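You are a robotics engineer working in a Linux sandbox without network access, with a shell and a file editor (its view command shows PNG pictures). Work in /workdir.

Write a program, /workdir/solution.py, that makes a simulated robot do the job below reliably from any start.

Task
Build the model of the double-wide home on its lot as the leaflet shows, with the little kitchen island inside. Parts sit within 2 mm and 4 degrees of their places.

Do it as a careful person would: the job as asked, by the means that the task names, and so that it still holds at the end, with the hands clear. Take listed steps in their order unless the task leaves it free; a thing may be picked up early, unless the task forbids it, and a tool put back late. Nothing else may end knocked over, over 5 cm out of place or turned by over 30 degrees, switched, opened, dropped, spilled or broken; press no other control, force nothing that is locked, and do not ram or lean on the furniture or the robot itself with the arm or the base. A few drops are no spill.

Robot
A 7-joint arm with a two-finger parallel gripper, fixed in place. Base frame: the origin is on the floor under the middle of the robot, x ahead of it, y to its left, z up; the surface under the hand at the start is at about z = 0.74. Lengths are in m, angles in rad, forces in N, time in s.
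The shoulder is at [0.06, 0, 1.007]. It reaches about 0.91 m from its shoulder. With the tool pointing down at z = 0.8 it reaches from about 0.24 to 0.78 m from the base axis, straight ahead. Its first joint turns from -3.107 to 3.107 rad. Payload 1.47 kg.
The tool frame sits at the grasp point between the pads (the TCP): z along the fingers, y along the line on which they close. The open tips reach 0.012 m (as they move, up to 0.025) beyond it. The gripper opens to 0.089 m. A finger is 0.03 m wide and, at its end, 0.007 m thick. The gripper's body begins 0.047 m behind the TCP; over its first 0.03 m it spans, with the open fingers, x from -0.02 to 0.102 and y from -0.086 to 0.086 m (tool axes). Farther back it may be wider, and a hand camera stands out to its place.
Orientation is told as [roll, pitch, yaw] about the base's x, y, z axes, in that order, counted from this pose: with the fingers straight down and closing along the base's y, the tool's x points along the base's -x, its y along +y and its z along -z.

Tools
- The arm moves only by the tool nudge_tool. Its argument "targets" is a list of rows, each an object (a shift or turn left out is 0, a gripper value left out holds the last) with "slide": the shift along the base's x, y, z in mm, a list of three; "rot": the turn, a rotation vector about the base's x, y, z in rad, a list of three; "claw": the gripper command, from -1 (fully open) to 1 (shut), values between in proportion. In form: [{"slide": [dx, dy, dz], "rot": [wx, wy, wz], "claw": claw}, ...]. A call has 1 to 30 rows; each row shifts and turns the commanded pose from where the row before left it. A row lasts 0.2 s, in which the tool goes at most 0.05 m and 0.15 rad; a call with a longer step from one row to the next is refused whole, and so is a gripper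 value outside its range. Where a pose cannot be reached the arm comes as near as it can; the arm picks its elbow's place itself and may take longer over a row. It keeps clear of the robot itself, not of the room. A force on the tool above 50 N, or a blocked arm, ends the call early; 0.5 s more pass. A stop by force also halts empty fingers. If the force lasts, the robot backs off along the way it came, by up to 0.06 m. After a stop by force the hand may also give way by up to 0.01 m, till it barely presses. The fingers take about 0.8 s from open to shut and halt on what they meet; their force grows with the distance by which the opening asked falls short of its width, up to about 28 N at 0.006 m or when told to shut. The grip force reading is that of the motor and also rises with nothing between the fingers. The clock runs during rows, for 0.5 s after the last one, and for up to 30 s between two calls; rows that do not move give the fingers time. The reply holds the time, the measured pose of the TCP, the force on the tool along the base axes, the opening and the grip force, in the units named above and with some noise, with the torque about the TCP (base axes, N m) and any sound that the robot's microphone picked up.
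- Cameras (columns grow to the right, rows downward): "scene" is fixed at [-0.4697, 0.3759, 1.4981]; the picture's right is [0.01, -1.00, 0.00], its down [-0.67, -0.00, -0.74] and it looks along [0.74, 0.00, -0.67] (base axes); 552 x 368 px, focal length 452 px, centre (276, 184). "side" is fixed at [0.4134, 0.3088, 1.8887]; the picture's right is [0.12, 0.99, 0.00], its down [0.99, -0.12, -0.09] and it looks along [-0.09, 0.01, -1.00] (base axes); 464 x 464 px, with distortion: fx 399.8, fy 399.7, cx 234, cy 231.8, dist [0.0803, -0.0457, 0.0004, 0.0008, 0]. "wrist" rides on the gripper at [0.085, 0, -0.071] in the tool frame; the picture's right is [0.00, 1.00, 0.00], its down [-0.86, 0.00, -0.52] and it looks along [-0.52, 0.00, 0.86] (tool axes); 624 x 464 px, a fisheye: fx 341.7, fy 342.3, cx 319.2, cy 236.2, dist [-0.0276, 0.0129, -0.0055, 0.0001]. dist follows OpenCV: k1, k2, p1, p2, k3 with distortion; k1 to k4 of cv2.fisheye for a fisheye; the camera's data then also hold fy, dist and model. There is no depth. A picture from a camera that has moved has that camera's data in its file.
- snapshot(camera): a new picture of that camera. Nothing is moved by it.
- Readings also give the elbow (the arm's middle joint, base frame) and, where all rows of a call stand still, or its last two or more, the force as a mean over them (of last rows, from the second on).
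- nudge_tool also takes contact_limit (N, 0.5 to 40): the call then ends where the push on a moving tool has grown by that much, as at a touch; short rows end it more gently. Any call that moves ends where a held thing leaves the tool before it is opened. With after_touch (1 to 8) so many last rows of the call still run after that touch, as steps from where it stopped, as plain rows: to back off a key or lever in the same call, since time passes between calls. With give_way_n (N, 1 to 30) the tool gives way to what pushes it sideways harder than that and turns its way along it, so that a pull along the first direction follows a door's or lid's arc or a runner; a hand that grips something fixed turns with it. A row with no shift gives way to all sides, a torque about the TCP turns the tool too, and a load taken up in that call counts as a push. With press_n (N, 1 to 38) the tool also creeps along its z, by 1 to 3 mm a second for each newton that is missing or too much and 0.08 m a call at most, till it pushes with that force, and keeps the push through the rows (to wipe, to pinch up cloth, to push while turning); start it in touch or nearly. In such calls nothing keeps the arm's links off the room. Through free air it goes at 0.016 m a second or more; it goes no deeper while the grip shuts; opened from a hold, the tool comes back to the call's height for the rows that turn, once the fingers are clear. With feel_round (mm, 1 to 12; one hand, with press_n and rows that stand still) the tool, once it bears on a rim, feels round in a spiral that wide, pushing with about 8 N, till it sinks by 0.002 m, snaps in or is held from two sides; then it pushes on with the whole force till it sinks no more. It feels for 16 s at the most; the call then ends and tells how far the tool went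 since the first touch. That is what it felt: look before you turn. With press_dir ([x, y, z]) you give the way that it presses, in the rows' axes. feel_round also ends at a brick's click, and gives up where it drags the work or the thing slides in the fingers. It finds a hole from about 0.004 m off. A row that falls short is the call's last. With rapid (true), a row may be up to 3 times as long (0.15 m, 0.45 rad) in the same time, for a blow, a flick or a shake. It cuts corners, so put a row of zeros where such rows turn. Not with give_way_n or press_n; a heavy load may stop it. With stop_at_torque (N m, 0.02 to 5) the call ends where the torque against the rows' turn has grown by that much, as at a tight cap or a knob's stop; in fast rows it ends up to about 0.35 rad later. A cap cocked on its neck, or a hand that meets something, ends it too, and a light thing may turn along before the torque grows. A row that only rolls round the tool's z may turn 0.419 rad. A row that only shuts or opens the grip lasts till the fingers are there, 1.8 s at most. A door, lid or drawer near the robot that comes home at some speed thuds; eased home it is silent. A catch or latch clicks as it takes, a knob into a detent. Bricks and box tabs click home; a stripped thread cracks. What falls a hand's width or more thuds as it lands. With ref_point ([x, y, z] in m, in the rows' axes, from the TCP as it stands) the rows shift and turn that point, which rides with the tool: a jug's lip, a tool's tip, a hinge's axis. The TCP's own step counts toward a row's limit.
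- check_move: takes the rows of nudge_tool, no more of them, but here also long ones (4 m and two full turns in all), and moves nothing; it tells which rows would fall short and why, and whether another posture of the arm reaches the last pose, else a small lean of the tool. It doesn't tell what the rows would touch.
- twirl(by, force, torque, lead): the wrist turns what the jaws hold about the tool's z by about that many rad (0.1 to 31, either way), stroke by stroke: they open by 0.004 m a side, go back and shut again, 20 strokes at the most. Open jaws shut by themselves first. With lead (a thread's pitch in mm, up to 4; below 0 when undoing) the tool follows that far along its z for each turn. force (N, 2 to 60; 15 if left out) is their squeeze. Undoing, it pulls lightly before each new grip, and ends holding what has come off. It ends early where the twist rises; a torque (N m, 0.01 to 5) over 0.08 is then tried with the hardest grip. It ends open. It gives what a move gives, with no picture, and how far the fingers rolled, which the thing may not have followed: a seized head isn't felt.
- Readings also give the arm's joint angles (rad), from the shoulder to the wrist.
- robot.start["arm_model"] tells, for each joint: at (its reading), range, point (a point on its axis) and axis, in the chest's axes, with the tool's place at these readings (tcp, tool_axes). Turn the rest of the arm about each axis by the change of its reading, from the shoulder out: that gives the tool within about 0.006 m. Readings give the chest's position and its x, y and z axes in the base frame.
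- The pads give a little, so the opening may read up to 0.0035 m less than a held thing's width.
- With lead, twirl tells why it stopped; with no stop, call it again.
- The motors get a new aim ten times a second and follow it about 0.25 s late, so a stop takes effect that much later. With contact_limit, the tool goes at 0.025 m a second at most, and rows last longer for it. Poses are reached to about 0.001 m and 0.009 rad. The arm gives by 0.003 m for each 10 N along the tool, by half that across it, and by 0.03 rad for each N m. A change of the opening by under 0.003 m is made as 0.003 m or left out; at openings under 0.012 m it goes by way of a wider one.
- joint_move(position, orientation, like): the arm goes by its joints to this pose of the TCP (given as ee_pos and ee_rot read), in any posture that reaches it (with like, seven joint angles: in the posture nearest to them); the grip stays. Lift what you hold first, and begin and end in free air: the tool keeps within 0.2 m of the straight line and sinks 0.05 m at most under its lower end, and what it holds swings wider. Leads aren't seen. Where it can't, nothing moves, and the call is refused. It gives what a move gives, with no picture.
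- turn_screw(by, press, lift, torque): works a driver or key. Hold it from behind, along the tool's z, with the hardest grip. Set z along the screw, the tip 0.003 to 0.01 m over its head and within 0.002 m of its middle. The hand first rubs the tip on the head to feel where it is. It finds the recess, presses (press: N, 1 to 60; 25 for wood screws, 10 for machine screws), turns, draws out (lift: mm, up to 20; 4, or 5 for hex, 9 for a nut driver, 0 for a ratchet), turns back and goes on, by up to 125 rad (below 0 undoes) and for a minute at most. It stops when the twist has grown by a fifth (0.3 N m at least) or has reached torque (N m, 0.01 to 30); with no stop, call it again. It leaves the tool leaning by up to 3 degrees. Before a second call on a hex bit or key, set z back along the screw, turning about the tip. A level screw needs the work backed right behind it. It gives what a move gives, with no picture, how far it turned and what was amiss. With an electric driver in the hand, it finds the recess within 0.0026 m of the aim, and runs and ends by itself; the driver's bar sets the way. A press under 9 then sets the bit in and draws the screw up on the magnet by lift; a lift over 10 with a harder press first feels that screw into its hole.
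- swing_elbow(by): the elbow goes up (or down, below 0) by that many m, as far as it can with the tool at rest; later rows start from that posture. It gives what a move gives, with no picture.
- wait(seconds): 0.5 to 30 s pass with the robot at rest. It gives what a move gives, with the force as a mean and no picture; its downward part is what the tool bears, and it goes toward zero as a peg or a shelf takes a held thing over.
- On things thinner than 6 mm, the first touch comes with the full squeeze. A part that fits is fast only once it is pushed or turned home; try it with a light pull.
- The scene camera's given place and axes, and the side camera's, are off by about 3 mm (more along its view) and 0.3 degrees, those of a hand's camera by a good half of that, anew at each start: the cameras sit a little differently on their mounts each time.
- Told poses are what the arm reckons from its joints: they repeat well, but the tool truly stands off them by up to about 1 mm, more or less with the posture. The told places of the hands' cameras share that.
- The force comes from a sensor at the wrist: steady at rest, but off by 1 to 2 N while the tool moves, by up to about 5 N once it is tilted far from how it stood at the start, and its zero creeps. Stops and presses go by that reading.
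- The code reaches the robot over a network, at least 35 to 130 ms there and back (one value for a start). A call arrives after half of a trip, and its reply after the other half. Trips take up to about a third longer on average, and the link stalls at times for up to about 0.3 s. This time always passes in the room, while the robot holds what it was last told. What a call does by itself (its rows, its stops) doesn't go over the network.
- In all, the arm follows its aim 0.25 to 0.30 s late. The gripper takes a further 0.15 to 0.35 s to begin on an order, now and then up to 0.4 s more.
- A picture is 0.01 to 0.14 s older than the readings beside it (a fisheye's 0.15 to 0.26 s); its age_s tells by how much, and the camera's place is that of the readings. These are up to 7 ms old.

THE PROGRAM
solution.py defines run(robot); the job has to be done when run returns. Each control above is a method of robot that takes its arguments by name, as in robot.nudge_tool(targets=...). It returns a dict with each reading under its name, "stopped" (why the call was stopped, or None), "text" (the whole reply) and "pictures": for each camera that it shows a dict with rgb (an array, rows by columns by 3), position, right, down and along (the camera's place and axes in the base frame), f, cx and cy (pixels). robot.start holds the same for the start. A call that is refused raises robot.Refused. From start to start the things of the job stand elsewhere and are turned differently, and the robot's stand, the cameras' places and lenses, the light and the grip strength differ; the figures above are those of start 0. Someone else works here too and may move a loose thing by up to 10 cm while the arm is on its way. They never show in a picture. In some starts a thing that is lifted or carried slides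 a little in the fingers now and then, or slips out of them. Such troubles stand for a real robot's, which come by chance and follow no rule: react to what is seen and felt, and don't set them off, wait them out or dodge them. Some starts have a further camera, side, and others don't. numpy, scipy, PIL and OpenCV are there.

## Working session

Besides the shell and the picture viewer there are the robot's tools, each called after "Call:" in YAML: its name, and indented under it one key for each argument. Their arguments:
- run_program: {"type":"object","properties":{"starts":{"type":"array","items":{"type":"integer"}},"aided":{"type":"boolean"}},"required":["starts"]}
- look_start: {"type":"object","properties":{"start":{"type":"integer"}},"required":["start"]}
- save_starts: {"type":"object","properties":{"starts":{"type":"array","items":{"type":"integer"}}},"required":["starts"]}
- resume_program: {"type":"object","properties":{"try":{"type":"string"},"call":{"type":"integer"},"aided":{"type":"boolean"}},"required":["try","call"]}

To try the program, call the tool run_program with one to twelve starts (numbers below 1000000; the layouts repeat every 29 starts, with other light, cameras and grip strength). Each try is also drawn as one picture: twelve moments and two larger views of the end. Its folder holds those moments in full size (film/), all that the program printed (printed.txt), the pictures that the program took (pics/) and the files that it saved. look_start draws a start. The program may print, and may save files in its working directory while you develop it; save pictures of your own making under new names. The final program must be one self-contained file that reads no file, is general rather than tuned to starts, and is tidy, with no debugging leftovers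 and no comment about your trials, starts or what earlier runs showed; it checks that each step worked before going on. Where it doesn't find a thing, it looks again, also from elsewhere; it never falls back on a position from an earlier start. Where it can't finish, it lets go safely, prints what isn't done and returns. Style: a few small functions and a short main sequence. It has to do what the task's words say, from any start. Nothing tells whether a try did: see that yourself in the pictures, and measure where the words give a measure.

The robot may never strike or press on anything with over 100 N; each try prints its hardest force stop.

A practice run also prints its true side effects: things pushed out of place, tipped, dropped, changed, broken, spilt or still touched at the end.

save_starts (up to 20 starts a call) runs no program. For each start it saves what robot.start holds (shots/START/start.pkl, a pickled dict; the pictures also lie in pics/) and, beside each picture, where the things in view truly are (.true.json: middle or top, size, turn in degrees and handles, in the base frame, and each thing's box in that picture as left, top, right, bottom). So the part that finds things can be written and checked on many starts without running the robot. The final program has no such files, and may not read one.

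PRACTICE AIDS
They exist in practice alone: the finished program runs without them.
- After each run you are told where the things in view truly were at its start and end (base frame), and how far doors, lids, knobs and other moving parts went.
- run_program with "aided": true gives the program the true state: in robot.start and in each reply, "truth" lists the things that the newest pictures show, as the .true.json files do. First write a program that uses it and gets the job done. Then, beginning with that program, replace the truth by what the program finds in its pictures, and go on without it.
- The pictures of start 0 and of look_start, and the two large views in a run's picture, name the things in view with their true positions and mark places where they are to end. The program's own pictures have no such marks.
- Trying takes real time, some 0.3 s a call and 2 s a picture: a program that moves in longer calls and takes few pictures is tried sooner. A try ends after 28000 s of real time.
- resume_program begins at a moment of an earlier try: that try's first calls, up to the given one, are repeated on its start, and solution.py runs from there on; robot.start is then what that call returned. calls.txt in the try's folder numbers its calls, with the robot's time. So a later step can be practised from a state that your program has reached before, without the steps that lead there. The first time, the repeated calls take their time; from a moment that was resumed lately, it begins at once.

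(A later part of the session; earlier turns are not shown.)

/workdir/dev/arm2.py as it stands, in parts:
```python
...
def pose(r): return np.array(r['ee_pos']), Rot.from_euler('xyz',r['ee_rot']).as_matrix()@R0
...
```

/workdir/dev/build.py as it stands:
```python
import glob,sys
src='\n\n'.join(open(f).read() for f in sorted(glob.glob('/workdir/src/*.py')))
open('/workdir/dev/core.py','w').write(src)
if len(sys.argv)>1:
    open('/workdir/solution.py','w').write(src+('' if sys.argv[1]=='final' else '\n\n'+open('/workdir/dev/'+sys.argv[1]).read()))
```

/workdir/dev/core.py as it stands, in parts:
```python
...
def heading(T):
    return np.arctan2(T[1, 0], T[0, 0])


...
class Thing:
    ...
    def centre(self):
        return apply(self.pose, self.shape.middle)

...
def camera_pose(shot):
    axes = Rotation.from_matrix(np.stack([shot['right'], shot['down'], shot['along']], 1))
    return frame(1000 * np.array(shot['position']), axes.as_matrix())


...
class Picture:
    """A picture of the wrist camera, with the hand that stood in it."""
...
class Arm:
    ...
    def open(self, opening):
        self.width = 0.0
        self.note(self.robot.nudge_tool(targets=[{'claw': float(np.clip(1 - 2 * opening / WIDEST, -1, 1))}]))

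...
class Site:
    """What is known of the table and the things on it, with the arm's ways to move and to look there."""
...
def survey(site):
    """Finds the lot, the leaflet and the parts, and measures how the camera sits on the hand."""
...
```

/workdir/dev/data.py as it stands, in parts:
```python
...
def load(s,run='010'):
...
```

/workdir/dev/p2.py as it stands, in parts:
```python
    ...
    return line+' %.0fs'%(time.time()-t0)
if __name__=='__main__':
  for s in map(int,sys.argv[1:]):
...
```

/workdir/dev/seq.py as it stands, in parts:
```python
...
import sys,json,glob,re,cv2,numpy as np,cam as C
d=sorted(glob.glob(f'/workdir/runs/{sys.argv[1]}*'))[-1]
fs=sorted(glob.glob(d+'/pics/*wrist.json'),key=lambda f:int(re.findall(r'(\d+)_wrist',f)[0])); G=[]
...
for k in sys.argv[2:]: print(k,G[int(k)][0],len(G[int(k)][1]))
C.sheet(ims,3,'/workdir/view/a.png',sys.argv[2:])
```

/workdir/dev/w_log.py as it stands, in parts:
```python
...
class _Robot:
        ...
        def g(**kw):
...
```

Call:
run_program:
  starts: [3018,3021,3024,3027,3030,3034,3037,3040,3041,3043]

```text
start 3018: the program ran to its end; ended at 1136 s after 827 calls; force stops 0; side effects: none; picture: runs/042_start3018/film.png
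truly, at the start (base frame, m): model lot middle [0.31, 0.307, 0.755], turned -48.0 degrees; model chassis middle [0.179, 0.454, 0.746], turned 44.0 degrees; model chassis middle [0.098, 0.49, 0.746], turned 44.0 degrees; cream model section middle [0.065, 0.576, 0.76], turned 40.0 degrees; grey model section middle [-0.015, 0.699, 0.76], turned -92.0 degrees; model island middle [0.193, 0.596, 0.746], turned 154.0 degrees; cooler roof middle [0.47, 0.18, 0.755], turned 47.0 degrees; chimney roof middle [0.523, 0.086, 0.758], turned 49.0 degrees; ridge cap middle [0.702, 0.087, 0.752], turned 49.0 degrees; model porch middle [0.204, 0.656, 0.748], turned -45.0 degrees; model stairway middle [0.162, 0.699, 0.746], turned 27.0 degrees; porch canopy middle [0.611, 0.271, 0.768], turned 97.0 degrees; model tree middle [0.646, 0.193, 0.778], turned -160.0 degrees; yard sign middle [0.659, 0.12, 0.758], turned -87.0 degrees; model leaflet middle [0.422, 0.481, 0.89], turned -45.0 degrees; wide window middle [0.499, 0.57, 1.085], slid to -0.0 (shut 0.0, open 0.3)
truly, at the end (base frame, m): model lot middle [0.311, 0.307, 0.755], turned -48.0 degrees; model chassis middle [0.361, 0.352, 0.758], turned -49.0 degrees; model chassis middle [0.32, 0.316, 0.758], turned -48.0 degrees; cream model section middle [0.32, 0.316, 0.784], turned -49.0 degrees; grey model section middle [0.361, 0.353, 0.784], turned 131.0 degrees; model island middle [0.293, 0.346, 0.775], turned 131.0 degrees; cooler roof middle [0.318, 0.315, 0.813], turned -49.0 degrees; chimney roof middle [0.362, 0.354, 0.816], turned 132.0 degrees; ridge cap middle [0.34, 0.335, 0.819], turned 132.0 degrees; model porch middle [0.303, 0.261, 0.76], turned -48.0 degrees; model stairway middle [0.278, 0.239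, 0.758], turned -49.0 degrees; porch canopy middle [0.303, 0.261, 0.78], turned -48.0 degrees; model tree middle [0.192, 0.343, 0.79], turned 87.0 degrees; yard sign middle [0.217, 0.285, 0.77], turned -49.0 degrees; model leaflet middle [0.422, 0.481, 0.89], turned -45.0 degrees; wide window middle [0.499, 0.57, 1.085], slid to -0.0 (shut 0.0, open 0.3)
truly, parts that move: wide window slides from 0 (shut) to 300 (open) mm: -0 at the start, -0 to -0 on the way, -0 at the end
sign: it is not seen to sit in its seat
sign: the arm refuses the move

start 3021: the program ran to its end; ended at 1023 s after 674 calls; force stops 0; side effects: none; picture: runs/042_start3021/film.png
truly, at the start (base frame, m): model lot middle [0.347, 0.287, 0.755], turned -48.0 degrees; model chassis middle [0.223, 0.437, 0.746], turned 44.0 degrees; model chassis middle [0.149, 0.47, 0.746], turned 44.0 degrees; cream model section middle [0.103, 0.538, 0.76], turned 41.0 degrees; grey model section middle [0.016, 0.606, 0.76], turned -125.0 degrees; model island middle [0.307, 0.636, 0.746], turned 69.0 degrees; cooler roof middle [0.489, 0.121, 0.755], turned 44.0 degrees; chimney roof middle [0.546, 0.064, 0.758], turned 45.0 degrees; ridge cap middle [0.632, 0.025, 0.752], turned 44.0 degrees; model porch middle [0.22, 0.638, 0.748], turned -39.0 degrees; model stairway middle [0.137, 0.735, 0.746], turned -4.0 degrees; porch canopy middle [0.608, 0.226, 0.768], turned 76.0 degrees; model tree middle [0.702, 0.187, 0.778], turned -48.0 degrees; yard sign middle [0.736, 0.12, 0.758], turned -103.0 degrees; folded yellow t-shirt middle [-0.285, 0.634, 0.771], turned -44.0 degrees
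truly, at the end (base frame, m): model lot middle [0.343, 0.276, 0.755], turned -46.0 degrees; model chassis middle [0.391, 0.323, 0.758], turned 134.0 degrees; model chassis middle [0.352, 0.285, 0.758], turned 134.0 degrees; cream model section middle [0.352, 0.285, 0.784], turned -46.0 degrees; grey model section middle [0.392, 0.323, 0.784], turned 134.0 degrees; model island middle [0.324, 0.313, 0.775], turned -46.0 degrees; cooler roof middle [0.35, 0.283, 0.813], turned -46.0 degrees; chimney roof middle [0.393, 0.325, 0.816], turned 134.0 degrees; ridge cap middle [0.373, 0.305, 0.819], turned -46.0 degrees; model porch middle [0.338, 0.229, 0.76], turned -46.0 degrees; model stairway middle [0.315, 0.207, 0.758], turned -46.0 degrees; porch canopy middle [0.338, 0.229, 0.78], turned -46.0 degrees; model tree middle [0.223, 0.306, 0.79], turned -148.0 degrees; yard sign middle [0.251, 0.249, 0.77], turned 134.0 degrees; model leaflet middle [0.457, 0.446, 0.89], turned -45.0 degrees; wide window middle [0.535, 0.535, 1.085], slid to -0.0 (shut 0.0, open 0.3)
truly, parts that move: wide window slides from 0 (shut) to 300 (open) mm: -0 at the start, -0 to -0 on the way, -0 at the end

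start 3024: the program ran to its end; ended at 959 s after 664 calls; force stops 0; side effects: none; picture: runs/042_start3024/film.png
truly, at the start (base frame, m): model lot middle [0.354, 0.259, 0.755], turned -44.0 degrees; model chassis middle [0.179, 0.408, 0.746], turned 47.0 degrees; model chassis middle [0.139, 0.479, 0.746], turned 50.0 degrees; cream model section middle [0.107, 0.558, 0.76], turned 44.0 degrees; grey model section middle [0.018, 0.592, 0.76], turned 51.0 degrees; model island middle [0.276, 0.664, 0.746], turned -178.0 degrees; cooler roof middle [0.508, 0.135, 0.755], turned 44.0 degrees; chimney roof middle [0.571, 0.063, 0.758], turned 39.0 degrees; ridge cap middle [0.614, -0.01, 0.752], turned 41.0 degrees; model porch middle [0.186, 0.698, 0.748], turned 147.0 degrees; model stairway middle [0.12, 0.725, 0.746], turned -108.0 degrees; porch canopy middle [0.645, 0.248, 0.768], turned 99.0 degrees; model tree middle [0.806, 0.147, 0.778], turned 92.0 degrees; yard sign middle [0.712, 0.142, 0.758], turned -157.0 degrees; model leaflet middle [0.443, 0.445, 0.89], turned -43.0 degrees; wide window middle [0.535, 0.535, 1.085], slid to -0.0 (shut 0.0, open 0.3)
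truly, at the end (base frame, m): model lot middle [0.354, 0.259, 0.755], turned -44.0 degrees; model chassis middle [0.401, 0.308, 0.758], turned -44.0 degrees; model chassis middle [0.363, 0.268, 0.758], turned -44.0 degrees; cream model section middle [0.362, 0.268, 0.784], turned -44.0 degrees; grey model section middle [0.401, 0.308, 0.784], turned 136.0 degrees; model island middle [0.334, 0.296, 0.775], turned 136.0 degrees; cooler roof middle [0.361, 0.266, 0.813], turned -44.0 degrees; chimney roof middle [0.402, 0.31, 0.816], turned 136.0 degrees; ridge cap middle [0.382, 0.288, 0.819], turned -44.0 degrees; model porch middle [0.351, 0.212, 0.76], turned 137.0 degrees; model stairway middle [0.329, 0.189, 0.758], turned -44.0 degrees; porch canopy middle [0.351, 0.212, 0.78], turned -44.0 degrees; model tree middle [0.233, 0.284, 0.79], turned 164.0 degrees; yard sign middle [0.263, 0.229, 0.77], turned -44.0 degrees; model leaflet middle [0.443, 0.445, 0.89], turned -43.0 degrees; wide window middle [0.535, 0.535, 1.085], slid to -0.0 (shut 0.0, open 0.3)
truly, parts that move: wide window slides from 0 (shut) to 300 (open) mm: -0 at the start, -0 to -0 on the way, -0 at the end

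start 3027: the program ran to its end; ended at 989 s after 818 calls; force stops 0; side effects: none; picture: runs/042_start3027/film.png
truly, at the start (base frame, m): model lot middle [0.352, 0.298, 0.755], turned -43.0 degrees; model chassis middle [0.197, 0.415, 0.746], turned 44.0 degrees; model chassis middle [0.133, 0.467, 0.746], turned 51.0 degrees; cream model section middle [0.098, 0.539, 0.76], turned 45.0 degrees; grey model section middle [-0.016, 0.66, 0.76], turned -48.0 degrees; model island middle [0.107, 0.678, 0.746], turned -111.0 degrees; cooler roof middle [0.497, 0.151, 0.755], turned 48.0 degrees; chimney roof middle [0.587, 0.08, 0.758], turned 49.0 degrees; ridge cap middle [0.677, 0.037, 0.752], turned 36.0 degrees; model porch middle [0.212, 0.64, 0.748], turned -52.0 degrees; model stairway middle [0.156, 0.73, 0.746], turned 88.0 degrees; porch canopy middle [0.684, 0.202, 0.768], turned 115.0 degrees; model tree middle [0.758, 0.152, 0.778], turned -116.0 degrees; yard sign middle [0.597, 0.252, 0.758], turned -137.0 degrees; model leaflet middle [0.457, 0.446, 0.89], turned -45.0 degrees; wide window middle [0.535, 0.535, 1.085], slid to -0.0 (shut 0.0, open 0.3)
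truly, at the end (base frame, m): model lot middle [0.354, 0.297, 0.755], turned -43.0 degrees; model chassis middle [0.4, 0.347, 0.758], turned 138.0 degrees; model chassis middle [0.363, 0.307, 0.758], turned 137.0 degrees; cream model section middle [0.363, 0.306, 0.784], turned -43.0 degrees; grey model section middle [0.4, 0.347, 0.784], turned 138.0 degrees; model island middle [0.333, 0.334, 0.775], turned -42.0 degrees; cooler roof middle [0.362, 0.305, 0.813], turned -43.0 degrees; chimney roof middle [0.402, 0.348, 0.816], turned 137.0 degrees; ridge cap middle [0.383, 0.327, 0.819], turned 138.0 degrees; model porch middle [0.351, 0.25, 0.76], turned -42.0 degrees; model stairway middle [0.33, 0.226, 0.758], turned -43.0 degrees; porch canopy middle [0.351, 0.251, 0.78], turned 138.0 degrees; model tree middle [0.233, 0.32, 0.79], turned -56.0 degrees; yard sign middle [0.263, 0.265, 0.77], turned -42.0 degrees; model leaflet middle [0.457, 0.446, 0.89], turned -45.0 degrees; wide window middle [0.535, 0.535, 1.085], slid to -0.0 (shut 0.0, open 0.3)
truly, parts that move: wide window slides from 0 (shut) to 300 (open) mm: -0 at the start, -0 to -0 on the way, -0 at the end
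canopy: it is not seen to sit in its seat

start 3030: the program ran to its end; ended at 1452 s after 1049 calls; force stops 0; side effects: none; picture: runs/042_start3030/film.png
truly, at the start (base frame, m): model lot middle [0.384, 0.005, 0.755], turned -92.0 degrees; model chassis middle [0.378, 0.204, 0.746], turned -5.0 degrees; model chassis middle [0.4, 0.28, 0.746], turned 0.0 degrees; cream model section middle [0.411, 0.355, 0.76], turned 3.0 degrees; grey model section middle [0.382, 0.504, 0.76], turned -14.0 degrees; model island middle [0.52, 0.423, 0.746], turned -178.0 degrees; cooler roof middle [0.405, -0.203, 0.755], turned -1.0 degrees; chimney roof middle [0.39, -0.293, 0.758], turned -173.0 degrees; ridge cap middle [0.422, -0.367, 0.752], turned 0.0 degrees; model porch middle [0.577, 0.335, 0.748], turned -94.0 degrees; model stairway middle [0.348, 0.417, 0.746], turned 174.0 degrees; porch canopy middle [0.556, -0.271, 0.768], turned -72.0 degrees; model tree middle [0.567, -0.353, 0.778], turned -29.0 degrees; yard sign middle [0.365, -0.417, 0.758], turned 152.0 degrees; model leaflet middle [0.589, 0.042, 0.89], turned -90.0 degrees; wide window middle [0.706, 0.05, 1.085], slid to -0.0 (shut 0.0, open 0.3)
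truly, at the end (base frame, m): model lot middle [0.384, 0.005, 0.755], turned -92.0 degrees; model chassis middle [0.451, 0.002, 0.758], turned 88.0 degrees; model chassis middle [0.396, 0.004, 0.758], turned -92.0 degrees; cream model section middle [0.461, 0.276, 0.767], turned -67.0 degrees; grey model section middle [0.382, 0.504, 0.76], turned -14.0 degrees; model island middle [0.52, 0.423, 0.746], turned -178.0 degrees; cooler roof middle [0.405, -0.203, 0.755], turned -1.0 degrees; chimney roof middle [0.39, -0.293, 0.758], turned -173.0 degrees; ridge cap middle [0.422, -0.367, 0.752], turned 0.0 degrees; model porch middle [0.577, 0.335, 0.748], turned -94.0 degrees; model stairway middle [0.348, 0.417, 0.746], turned 174.0 degrees; porch canopy middle [0.556, -0.271, 0.768], turned -72.0 degrees; model tree middle [0.567, -0.353, 0.778], turned -29.0 degrees; yard sign middle [0.365, -0.417, 0.758], turned 152.0 degrees; model leaflet middle [0.589, 0.042, 0.89], turned -90.0 degrees; wide window middle [0.706, 0.05, 1.085], slid to -0.0 (shut 0.0, open 0.3)
truly, parts that move: wide window slides from 0 (shut) to 300 (open) mm: -0 at the start, -0 to -0 on the way, -0 at the end
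front chassis: the grey section is not where it was
grey section: the lot is not where it was
grey section: the grey section is not where it was
grey section: the lot is not where it was
grey section: the grey section is not where it was
grey section: the hand met something on its way
grey section: the place is out of reach
grey section: the hand met something on its way
grey section: the place is out of reach
grey section: the hand met something on its way
grey section: the place is out of reach
Not built in: grey section, cream section, island, chimney roof, cooler roof, ridge cap, porch, stairway, canopy, sign, tree

start 3034: the program ran to its end; ended at 1040 s after 706 calls; force stops 0; side effects: none; picture: runs/042_start3034/film.png
truly, at the start (base frame, m): model lot middle [0.383, 0.097, 0.755], turned -89.0 degrees; model chassis middle [0.386, 0.303, 0.746], turned 5.0 degrees; model chassis middle [0.412, 0.374, 0.746], turned 0.0 degrees; cream model section middle [0.43, 0.451, 0.76], turned -179.0 degrees; grey model section middle [0.383, 0.564, 0.76], turned -7.0 degrees; model island middle [0.586, 0.576, 0.746], turned -116.0 degrees; cooler roof middle [0.382, -0.096, 0.755], turned -1.0 degrees; chimney roof middle [0.38, -0.197, 0.758], turned -12.0 degrees; ridge cap middle [0.388, -0.291, 0.752], turned 0.0 degrees; model porch middle [0.598, 0.469, 0.748], turned -10.0 degrees; model stairway middle [0.522, 0.594, 0.746], turned -40.0 degrees; porch canopy middle [0.572, -0.115, 0.768], turned 7.0 degrees; model tree middle [0.576, -0.237, 0.778], turned -91.0 degrees; yard sign middle [0.585, -0.288, 0.758], turned 8.0 degrees; model leaflet middle [0.588, 0.167, 0.89], turned -90.0 degrees
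truly, at the end (base frame, m): model lot middle [0.384, 0.097, 0.755], turned -89.0 degrees; model chassis middle [0.451, 0.099, 0.758], turned 91.0 degrees; model chassis middle [0.397, 0.098, 0.758], turned 91.0 degrees; cream model section middle [0.397, 0.098, 0.784], turned -89.0 degrees; grey model section middle [0.452, 0.099, 0.784], turned 91.0 degrees; model island middle [0.396, 0.137, 0.775], turned 91.0 degrees; cooler roof middle [0.395, 0.097, 0.813], turned -89.0 degrees; chimney roof middle [0.454, 0.099, 0.816], turned 91.0 degrees; ridge cap middle [0.425, 0.098, 0.819], turned -89.0 degrees; model porch middle [0.348, 0.067, 0.76], turned -89.0 degrees; model stairway middle [0.316, 0.066, 0.758], turned -89.0 degrees; porch canopy middle [0.348, 0.067, 0.78], turned -89.0 degrees; model tree middle [0.317, 0.201, 0.79], turned -98.0 degrees; yard sign middle [0.298, 0.14, 0.77], turned 91.0 degrees; model leaflet middle [0.588, 0.167, 0.89], turned -90.0 degrees; wide window middle [0.706, 0.15, 1.085], slid to -0.0 (shut 0.0, open 0.3)
truly, parts that move: wide window slides from 0 (shut) to 300 (open) mm: -0 at the start, -0 to -0 on the way, -0 at the end
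ridge cap: it is not seen to sit in its seat

start 3037: the program ran to its end; ended at 1705 s after 1532 calls; force stops 0; side effects: none; picture: runs/042_start3037/film.png
truly, at the start (base frame, m): model lot middle [0.38, 0.247, 0.755], turned -53.0 degrees; model chassis middle [0.22, 0.369, 0.746], turned 45.0 degrees; model chassis middle [0.213, 0.45, 0.746], turned 46.0 degrees; cream model section middle [0.129, 0.492, 0.76], turned 40.0 degrees; grey model section middle [0.082, 0.573, 0.76], turned 44.0 degrees; model island middle [-0.033, 0.55, 0.746], turned -91.0 degrees; cooler roof middle [0.534, 0.072, 0.755], turned 45.0 degrees; chimney roof middle [0.619, 0.034, 0.758], turned 49.0 degrees; ridge cap middle [0.655, -0.029, 0.752], turned 47.0 degrees; model porch middle [0.188, 0.677, 0.748], turned -49.0 degrees; model stairway middle [0.313, 0.568, 0.746], turned 86.0 degrees; porch canopy middle [0.725, 0.179, 0.768], turned 77.0 degrees; model tree middle [0.685, -0.064, 0.778], turned 132.0 degrees; yard sign middle [0.79, 0.084, 0.758], turned 163.0 degrees; red double breaker middle [0.672, -0.226, 0.777], turned -45.0 degrees; green breaker middle [0.584, -0.297, 0.777], turned -45.0 degrees
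truly, at the end (base frame, m): model lot middle [0.382, 0.246, 0.755], turned -53.0 degrees; model chassis middle [0.435, 0.288, 0.758], turned -53.0 degrees; model chassis middle [0.391, 0.254, 0.758], turned 127.0 degrees; cream model section middle [0.392, 0.254, 0.784], turned -53.0 degrees; grey model section middle [0.436, 0.287, 0.784], turned 127.0 degrees; model island middle [0.368, 0.286, 0.775], turned 128.0 degrees; cooler roof middle [0.39, 0.252, 0.813], turned -53.0 degrees; chimney roof middle [0.438, 0.288, 0.816], turned 127.0 degrees; ridge cap middle [0.415, 0.27, 0.819], turned -53.0 degrees; model porch middle [0.371, 0.2, 0.76], turned -53.0 degrees; model stairway middle [0.345, 0.181, 0.758], turned -53.0 degrees; porch canopy middle [0.371, 0.2, 0.78], turned 127.0 degrees; model tree middle [0.266, 0.291, 0.79], turned -135.0 degrees; yard sign middle [0.286, 0.231, 0.77], turned 127.0 degrees; model leaflet middle [0.504, 0.4, 0.89], turned -45.0 degrees; wide window middle [0.57, 0.499, 1.085], slid to -0.0 (shut 0.0, open 0.3)
truly, parts that move: wide window slides from 0 (shut) to 300 (open) mm: -0 at the start, -0 to -0 on the way, -0 at the end
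front chassis: it slipped out of the fingers
cooler roof: it is not seen to sit in its seat
ridge cap: it slipped out of the fingers

start 3040: the program ran to its end; ended at 1248 s after 891 calls; force stops 0; side effects: none; picture: runs/042_start3040/film.png
truly, at the start (base frame, m): model lot middle [0.349, 0.275, 0.755], turned -50.0 degrees; model chassis middle [0.196, 0.408, 0.746], turned 40.0 degrees; model chassis middle [0.115, 0.482, 0.746], turned 46.0 degrees; cream model section middle [0.065, 0.529, 0.76], turned 44.0 degrees; grey model section middle [-0.022, 0.623, 0.76], turned -112.0 degrees; model island middle [0.217, 0.723, 0.746], turned -121.0 degrees; cooler roof middle [0.519, 0.141, 0.755], turned 47.0 degrees; chimney roof middle [0.622, 0.109, 0.758], turned 49.0 degrees; ridge cap middle [0.619, 0.017, 0.752], turned 45.0 degrees; model porch middle [0.197, 0.598, 0.748], turned -58.0 degrees; model stairway middle [0.152, 0.713, 0.746], turned 28.0 degrees; porch canopy middle [0.629, -0.055, 0.768], turned -88.0 degrees; model tree middle [0.757, 0.184, 0.778], turned -177.0 degrees; yard sign middle [0.734, 0.113, 0.758], turned 93.0 degrees; wide window middle [0.535, 0.535, 1.085], slid to -0.0 (shut 0.0, open 0.3); model leaflet middle [0.449, 0.447, 0.89], turned -43.0 degrees
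truly, at the end (base frame, m): model lot middle [0.35, 0.275, 0.755], turned -50.0 degrees; model chassis middle [0.402, 0.318, 0.758], turned -50.0 degrees; model chassis middle [0.36, 0.283, 0.758], turned -50.0 degrees; cream model section middle [0.359, 0.284, 0.784], turned -50.0 degrees; grey model section middle [0.402, 0.319, 0.784], turned 130.0 degrees; model island middle [0.334, 0.315, 0.775], turned 130.0 degrees; cooler roof middle [0.358, 0.283, 0.813], turned -50.0 degrees; chimney roof middle [0.403, 0.321, 0.816], turned 130.0 degrees; ridge cap middle [0.381, 0.302, 0.819], turned -50.0 degrees; model porch middle [0.341, 0.23, 0.76], turned 130.0 degrees; model stairway middle [0.316, 0.209, 0.758], turned -50.0 degrees; porch canopy middle [0.341, 0.23, 0.78], turned -50.0 degrees; model tree middle [0.232, 0.314, 0.79], turned -85.0 degrees; yard sign middle [0.255, 0.256, 0.77], turned -50.0 degrees; model leaflet middle [0.449, 0.447, 0.89], turned -43.0 degrees; wide window middle [0.535, 0.535, 1.085], slid to -0.0 (shut 0.0, open 0.3)
truly, parts that move: wide window slides from 0 (shut) to 300 (open) mm: -0 at the start, -0 to -0 on the way, -0 at the end
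back chassis: it slipped out of the fingers
island: it slipped out of the fingers
porch: it is not seen to sit in its seat
tree: it is not seen to sit in its seat

start 3041: the program ran to its end; ended at 963 s after 844 calls; force stops 0; side effects: none; picture: runs/042_start3041/film.png
truly, at the start (base frame, m): model lot middle [0.395, -0.061, 0.755], turned -94.0 degrees; model chassis middle [0.372, 0.139, 0.746], turned 0.0 degrees; model chassis middle [0.368, 0.207, 0.746], turned -4.0 degrees; cream model section middle [0.418, 0.321, 0.76], turned -2.0 degrees; grey model section middle [0.384, 0.47, 0.76], turned -94.0 degrees; model island middle [0.577, 0.335, 0.746], turned 96.0 degrees; cooler roof middle [0.402, -0.284, 0.755], turned -8.0 degrees; chimney roof middle [0.428, -0.383, 0.758], turned -4.0 degrees; ridge cap middle [0.449, -0.459, 0.752], turned -1.0 degrees; model porch middle [0.559, 0.251, 0.748], turned -94.0 degrees; model stairway middle [0.547, 0.446, 0.746], turned -108.0 degrees; porch canopy middle [0.561, -0.289, 0.768], turned -174.0 degrees; model tree middle [0.615, -0.362, 0.778], turned 151.0 degrees; yard sign middle [0.586, -0.418, 0.758], turned -158.0 degrees; model leaflet middle [0.589, -0.008, 0.89], turned -90.0 degrees; wide window middle [0.706, 0.0, 1.085], slid to -0.0 (shut 0.0, open 0.3)
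truly, at the end (base frame, m): model lot middle [0.396, -0.061, 0.755], turned -94.0 degrees; model chassis middle [0.463, -0.066, 0.758], turned 85.0 degrees; model chassis middle [0.408, -0.061, 0.758], turned -95.0 degrees; cream model section middle [0.408, -0.061, 0.784], turned -94.0 degrees; grey model section middle [0.463, -0.066, 0.784], turned 86.0 degrees; model island middle [0.412, -0.022, 0.775], turned 86.0 degrees; cooler roof middle [0.407, -0.061, 0.813], turned -94.0 degrees; chimney roof middle [0.466, -0.065, 0.816], turned 86.0 degrees; ridge cap middle [0.437, -0.063, 0.819], turned -94.0 degrees; model porch middle [0.358, -0.087, 0.76], turned 86.0 degrees; model stairway middle [0.325, -0.085, 0.758], turned -95.0 degrees; porch canopy middle [0.358, -0.087, 0.78], turned -94.0 degrees; model tree middle [0.339, 0.049, 0.79], turned 75.0 degrees; yard sign middle [0.314, -0.009, 0.77], turned 86.0 degrees; model leaflet middle [0.589, -0.008, 0.89], turned -90.0 degrees; wide window middle [0.706, 0.0, 1.085], slid to -0.0 (shut 0.0, open 0.3)
truly, parts that move: wide window slides from 0 (shut) to 300 (open) mm: -0 at the start, -0 to -0 on the way, -0 at the end

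start 3043: the program ran to its end; ended at 1438 s after 982 calls; force stops 0; side effects: none; picture: runs/042_start3043/film.png
truly, at the start (base frame, m): model lot middle [0.386, 0.339, 0.755], turned -44.0 degrees; model chassis middle [0.23, 0.462, 0.746], turned 44.0 degrees; model chassis middle [0.161, 0.506, 0.746], turned 36.0 degrees; cream model section middle [0.119, 0.587, 0.76], turned 43.0 degrees; grey model section middle [0.047, 0.654, 0.76], turned 60.0 degrees; model island middle [0.193, 0.75, 0.746], turned -133.0 degrees; cooler roof middle [0.54, 0.169, 0.755], turned 48.0 degrees; chimney roof middle [0.606, 0.103, 0.758], turned 45.0 degrees; ridge cap middle [0.718, 0.027, 0.752], turned 35.0 degrees; model porch middle [0.254, 0.675, 0.748], turned -6.0 degrees; model stairway middle [0.148, 0.777, 0.746], turned 125.0 degrees; porch canopy middle [0.684, 0.302, 0.768], turned 55.0 degrees; model tree middle [0.718, 0.241, 0.778], turned -180.0 degrees; yard sign middle [0.792, 0.173, 0.758], turned -168.0 degrees; model leaflet middle [0.493, 0.481, 0.89], turned -45.0 degrees; wide window middle [0.57, 0.57, 1.085], slid to -0.0 (shut 0.0, open 0.3)
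truly, at the end (base frame, m): model lot middle [0.387, 0.339, 0.755], turned -44.0 degrees; model chassis middle [0.434, 0.388, 0.758], turned -44.0 degrees; model chassis middle [0.395, 0.348, 0.758], turned 136.0 degrees; cream model section middle [0.395, 0.349, 0.784], turned -44.0 degrees; grey model section middle [0.434, 0.388, 0.784], turned 136.0 degrees; model island middle [0.366, 0.377, 0.775], turned -44.0 degrees; cooler roof middle [0.394, 0.348, 0.813], turned -44.0 degrees; chimney roof middle [0.435, 0.39, 0.816], turned 136.0 degrees; ridge cap middle [0.415, 0.369, 0.819], turned -44.0 degrees; model porch middle [0.383, 0.293, 0.76], turned -44.0 degrees; model stairway middle [0.36, 0.269, 0.758], turned -44.0 degrees; porch canopy middle [0.383, 0.294, 0.78], turned -44.0 degrees; model tree middle [0.266, 0.365, 0.79], turned -59.0 degrees; yard sign middle [0.295, 0.31, 0.77], turned -44.0 degrees; model leaflet middle [0.493, 0.481, 0.89], turned -45.0 degrees; wide window middle [0.57, 0.57, 1.085], slid to -0.0 (shut 0.0, open 0.3)
truly, parts that move: wide window slides from 0 (shut) to 300 (open) mm: -0 at the start, -0 to -0 on the way, -0 at the end
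back chassis: it slipped out of the fingers
sign: it slipped out of the fingers
sign: it slipped out of the fingers
```

View /workdir/runs/042_start3030/film.png

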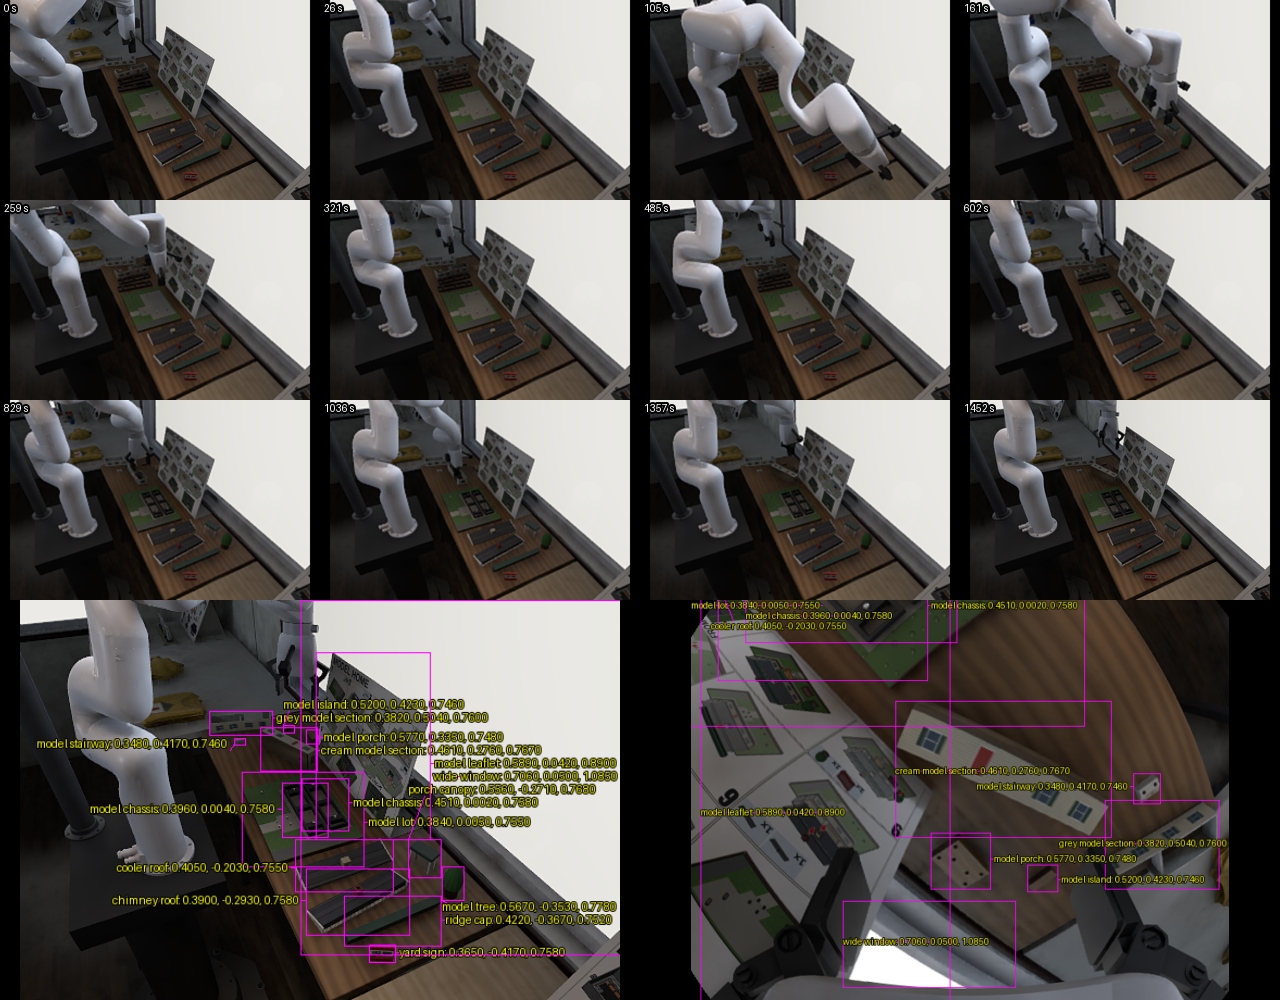

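```bash
cd /workdir/runs/042_start3030; ls; ls pics | wc -l; ls pics | head -60 | tr '\n' ' '; cat printed.txt; head -5 calls.txt
```

```text
calls.txt
film
film.png
pics
printed.txt
solution.py
942
000_scene.json 000_scene.png 000_side.json 000_side.png 000_wrist.json 000_wrist.png 006_wrist.json 006_wrist.png 007_wrist.json 007_wrist.png 008_wrist.json 008_wrist.png 013_wrist.json 013_wrist.png 014_wrist.json 014_wrist.png 015_wrist.json 015_wrist.png 022_wrist.json 022_wrist.png 023_wrist.json 023_wrist.png 024_wrist.json 024_wrist.png 028_wrist.json 028_wrist.png 029_wrist.json 029_wrist.png 032_wrist.json 032_wrist.png 033_wrist.json 033_wrist.png 038_wrist.json 038_wrist.png 039_wrist.json 039_wrist.png 043_wrist.json 043_wrist.png 044_wrist.json 044_wrist.png 048_wrist.json 048_wrist.png 049_wrist.json 049_wrist.png 050_wrist.json 050_wrist.png 051_wrist.json 051_wrist.png 054_wrist.json 054_wrist.png 055_wrist.json 055_wrist.png 056_wrist.json 056_wrist.png 061_wrist.json 061_wrist.png 062_wrist.json 062_wrist.png 063_wrist.json 063_wrist.png front chassis: the grey section is not where it was
grey section: the lot is not where it was
grey section: the grey section is not where it was
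grey section: the lot is not where it was
grey section: the grey section is not where it was
grey section: the hand met something on its way
grey section: the place is out of reach
grey section: the hand met something on its way
grey section: the place is out of reach
grey section: the hand met something on its way
grey section: the place is out of reach
Not built in: grey section, cream section, island, chimney roof, cooler roof, ridge cap, porch, stairway, canopy, sign, tree
1 2.0 s nudge_tool
2 4.3 s joint_move
3 6.5 s joint_move
4 7.5 s wait
5 7.5 s snapshot
```

```bash
cd /workdir/dev; export OMP_NUM_THREADS=1 OPENBLAS_NUM_THREADS=1; cat > avgs.py <<'EOF'
# avgs.py RUN first last : sheet of averaged looks of an unlogged run
import sys,glob,numpy as np,cv2,json
d=sorted(glob.glob(f'/workdir/runs/{sys.argv[1]}*'))[-1]
def groups(d):
    ks=sorted(int(f.split('/')[-1].split('_')[0]) for f in glob.glob(d+'/pics/*_wrist.png')); G=[]
    for k in ks:
        if G and G[-1][-1]==k-1: G[-1].append(k)
        else: G.append([k])
    return G
if __name__=='__main__':
    G=groups(d); print(len(G),[g[0] for g in G])
    ims=[]
    for i in map(int,sys.argv[2:]):
        im=np.mean([cv2.imread(f'{d}/pics/{k:03d}_wrist.png') for k in G[i]],0); im=np.clip(im*1.8,0,255).astype(np.uint8)
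        cv2.putText(im,f'{i} c{G[i][0]}',(5,20),0,0.6,(0,255,255),2); ims.append(im)
    while len(ims)%3: ims.append(0*ims[0])
    cv2.imwrite('/workdir/view/a.png',np.vstack([np.hstack(ims[i:i+3]) for i in range(0,len(ims),3)]))
EOF
python3 avgs.py 042_start3030 1 2 3 4 5 6 7 8 9; python3 build.py w_log.py
```

```text
146 [0, 6, 13, 22, 28, 32, 38, 43, 48, 54, 61, 68, 77, 87, 97, 102, 108, 115, 120, 126, 135, 144, 150, 158, 164, 170, 177, 182, 190, 200, 206, 212, 219, 228, 236, 248, 257, 264, 274, 280, 284, 291, 300, 308, 318, 323, 327, 333, 342, 350, 360, 365, 369, 386, 390, 394, 403, 411, 415, 419, 428, 434, 439, 445, 454, 463, 475, 480, 485, 501, 506, 510, 520, 526, 530, 534, 552, 557, 571, 581, 587, 592, 598, 607, 615, 628, 633, 638, 647, 652, 657, 668, 684, 690, 696, 700, 706, 715, 723, 733, 737, 741, 757, 761, 775, 786, 792, 796, 802, 811, 819, 832, 837, 842, 850, 855, 860, 873, 888, 894, 900, 904, 911, 920, 928, 939, 948, 954, 960, 973, 980, 986, 994, 1003, 1009, 1015, 1028, 1035, 1041, 1049, 1058, 1065, 1069, 1082, 1089, 1095]
```

View /workdir/view/a.png

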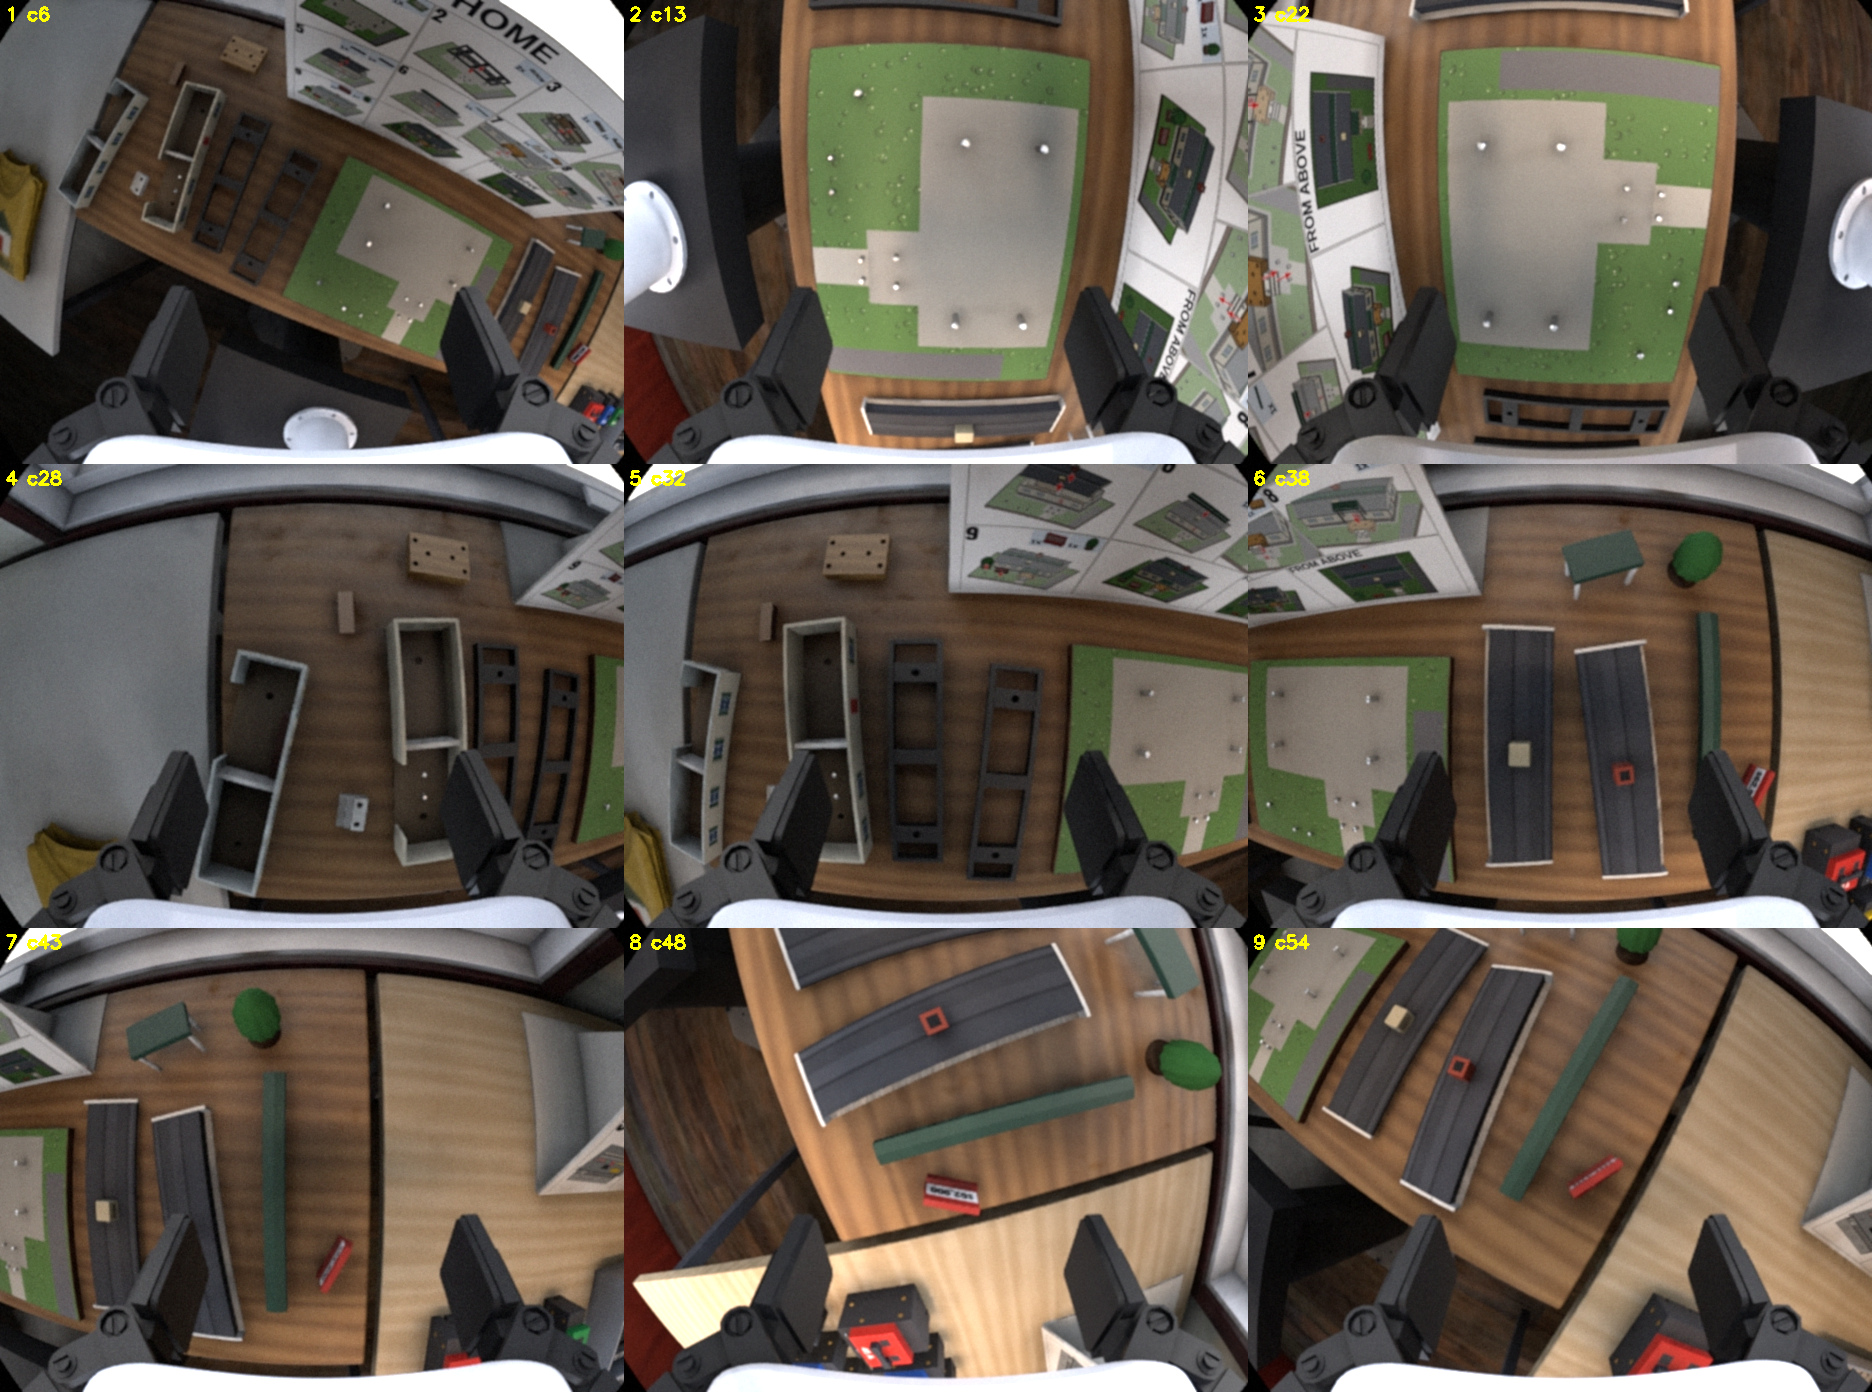

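```bash
cd /workdir/dev; export OMP_NUM_THREADS=1 OPENBLAS_NUM_THREADS=1; cat ../runs/042_start3030/pics/006_wrist.json; echo; cat > rp.py <<'EOF'
# offline replay of an unlogged run's survey
import sys,glob,json,numpy as np,cv2,core
from core import *
from avgs import groups
np.set_printoptions(precision=2,suppress=True,linewidth=170)
def shots(run):
    d=sorted(glob.glob(f'/workdir/runs/{run}*'))[-1]; out=[]
    for g in groups(d):
        j=json.load(open(f'{d}/pics/{g[-1]:03d}_wrist.json'))
        out.append(lambda j=j,g=g:{**j,'rgb':np.mean([cv2.imread(f'{d}/pics/{k:03d}_wrist.png')[...,::-1] for k in g],0,np.float32)})
    return out
class Bot:
    def __init__(s,S): s.start={'ee_pos':[0.3777,0.0302,1.0718],'ee_rot':[0,0,0],'joint angles':[0]*7,'opening':0.0888,'pictures':{'wrist':S[0]()}}
MOUNT=None
def site_of(run):
    S=shots(run); site=Site(Bot(S))
    j=json.load(open('/workdir/start0/pics/000_wrist.json')); site.mount=inv(site.arm.tool)@camera_pose(j)
    site.k=0
    def pic(k,opening=88.8):
        shot=S[k](); white=np.array([1.35,1.27,1.16])*shot['rgb'].mean() if site.white is None else site.white
        return Picture(shot,camera_pose(shot)@inv(site.mount),opening,site.correction,white)
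    def look_at(*a,**k): site.k+=1; return pic(site.k)
    site.look_at,site.pic,site.arm.rise=look_at,pic,lambda *a:None
    return site
def show(th): return '-' if th.pose is None else f'{th.centre().round()} yaw {np.degrees(heading(th.pose)):.0f} up {th.pose[2,2]:.2f}'
if __name__=='__main__':
    site=site_of(sys.argv[1])
    _s=core.sightings
    def sightings(thing,*a):
        r=_s(thing,*a)
        if 'section' in thing.name:
            for sc,t in sorted(r,key=lambda x:-x[0])[:5]: print('    ',thing.name,f'{sc:.2f}',show(t))
        return r
    core.sightings=sightings; core.search=lambda *a:None
    survey(site); print('white',site.white)
    for t in site.parts: print(t.name,show(t))
EOF
sed -i 's/^d=sorted(glob.*//; s/^    G=groups(d); print/    d=sorted(glob.glob(f"\/workdir\/runs\/{sys.argv[1]}*"))[-1]; G=groups(d); print/' avgs.py; python3 rp.py 042_start3030
```

```text
{"position": [0.4448, 0.165, 1.2048], "right": [0.3895, -0.921, 0.0076], "down": [-0.9108, -0.384, 0.1513], "along": [-0.1364, -0.066, -0.9884], "f": 341.7, "cx": 319.2, "cy": 236.2, "fy": 342.3, "dist": [-0.0276, 0.0129, -0.0055, 0.0001], "model": "fisheye", "age_s": 0.256}
     grey section 0.45 [411. 357. 752.] yaw -177 up 1.00
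     grey section 0.43 [380. 502. 752.] yaw -14 up 1.00
     grey section 0.42 [409. 352. 752.] yaw 3 up 1.00
     grey section 0.37 [383. 506. 752.] yaw 166 up 1.00
     grey section 0.31 [286. 530. 752.] yaw 166 up 1.00
     cream section 0.45 [413. 353. 752.] yaw 3 up 1.00
     cream section 0.39 [407. 356. 752.] yaw -177 up 1.00
     cream section 0.35 [413. 355. 752.] yaw 2 up 1.00
     cream section 0.29 [384. 502. 752.] yaw -14 up 1.00
     cream section 0.28 [507. 362. 752.] yaw -177 up 1.00
white [70.77 64.93 59.53]
back chassis [377. 204. 746.] yaw 175 up 1.00
front chassis [399. 280. 746.] yaw -0 up 1.00
grey section [411. 357. 752.] yaw -177 up 1.00
cream section -
island [520. 423. 747.] yaw 2 up 1.00
chimney roof [ 388. -292.  749.] yaw -173 up 1.00
cooler roof [ 404. -204.  749.] yaw -1 up 1.00
ridge cap [ 421. -367.  753.] yaw -180 up 1.00
porch [576. 335. 748.] yaw 86 up 1.00
stairway [348. 415. 745.] yaw 174 up 1.00
canopy [ 555. -272.  786.] yaw 108 up 1.00
sign [ 364. -417.  754.] yaw -28 up 1.00
tree [ 566. -354.  784.] yaw 134 up 1.00
```

Call:
run_program:
  starts: [3030]
  aided: true

```text
start 3030: the program ran to its end; ended at 991 s after 850 calls; force stops 0; side effects: none; picture: runs/043_start3030/film.png
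truly, at the start (base frame, m): model lot middle [0.384, 0.005, 0.755], turned -92.0 degrees; model chassis middle [0.378, 0.204, 0.746], turned -5.0 degrees; model chassis middle [0.4, 0.28, 0.746], turned 0.0 degrees; cream model section middle [0.411, 0.355, 0.76], turned 3.0 degrees; grey model section middle [0.382, 0.504, 0.76], turned -14.0 degrees; model island middle [0.52, 0.423, 0.746], turned -178.0 degrees; cooler roof middle [0.405, -0.203, 0.755], turned -1.0 degrees; chimney roof middle [0.39, -0.293, 0.758], turned -173.0 degrees; ridge cap middle [0.422, -0.367, 0.752], turned 0.0 degrees; model porch middle [0.577, 0.335, 0.748], turned -94.0 degrees; model stairway middle [0.348, 0.417, 0.746], turned 174.0 degrees; porch canopy middle [0.556, -0.271, 0.768], turned -72.0 degrees; model tree middle [0.567, -0.353, 0.778], turned -29.0 degrees; yard sign middle [0.365, -0.417, 0.758], turned 152.0 degrees; model leaflet middle [0.589, 0.042, 0.89], turned -90.0 degrees; wide window middle [0.706, 0.05, 1.085], slid to -0.0 (shut 0.0, open 0.3)
truly, at the end (base frame, m): model lot middle [0.384, 0.005, 0.755], turned -92.0 degrees; model chassis middle [0.452, 0.002, 0.758], turned 88.0 degrees; model chassis middle [0.397, 0.005, 0.758], turned -92.0 degrees; cream model section middle [0.397, 0.004, 0.784], turned -92.0 degrees; grey model section middle [0.452, 0.002, 0.784], turned 88.0 degrees; model island middle [0.399, 0.044, 0.775], turned -92.0 degrees; cooler roof middle [0.395, 0.004, 0.813], turned -92.0 degrees; chimney roof middle [0.454, 0.001, 0.816], turned 88.0 degrees; ridge cap middle [0.425, 0.002, 0.819], turned 88.0 degrees; model porch middle [0.347, -0.024, 0.76], turned -93.0 degrees; model stairway middle [0.314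, -0.023, 0.758], turned -92.0 degrees; porch canopy middle [0.348, -0.025, 0.78], turned 87.0 degrees; model tree middle [0.323, 0.112, 0.79], turned 35.0 degrees; yard sign middle [0.301, 0.053, 0.77], turned 87.0 degrees; model leaflet middle [0.589, 0.042, 0.89], turned -90.0 degrees; wide window middle [0.706, 0.05, 1.085], slid to -0.0 (shut 0.0, open 0.3)
truly, parts that move: wide window slides from 0 (shut) to 300 (open) mm: -0 at the start, -0 to -0 on the way, -0 at the end
cooler roof: the cooler roof is not where it was
cooler roof: the place is out of reach
cooler roof: the place is out of reach
```

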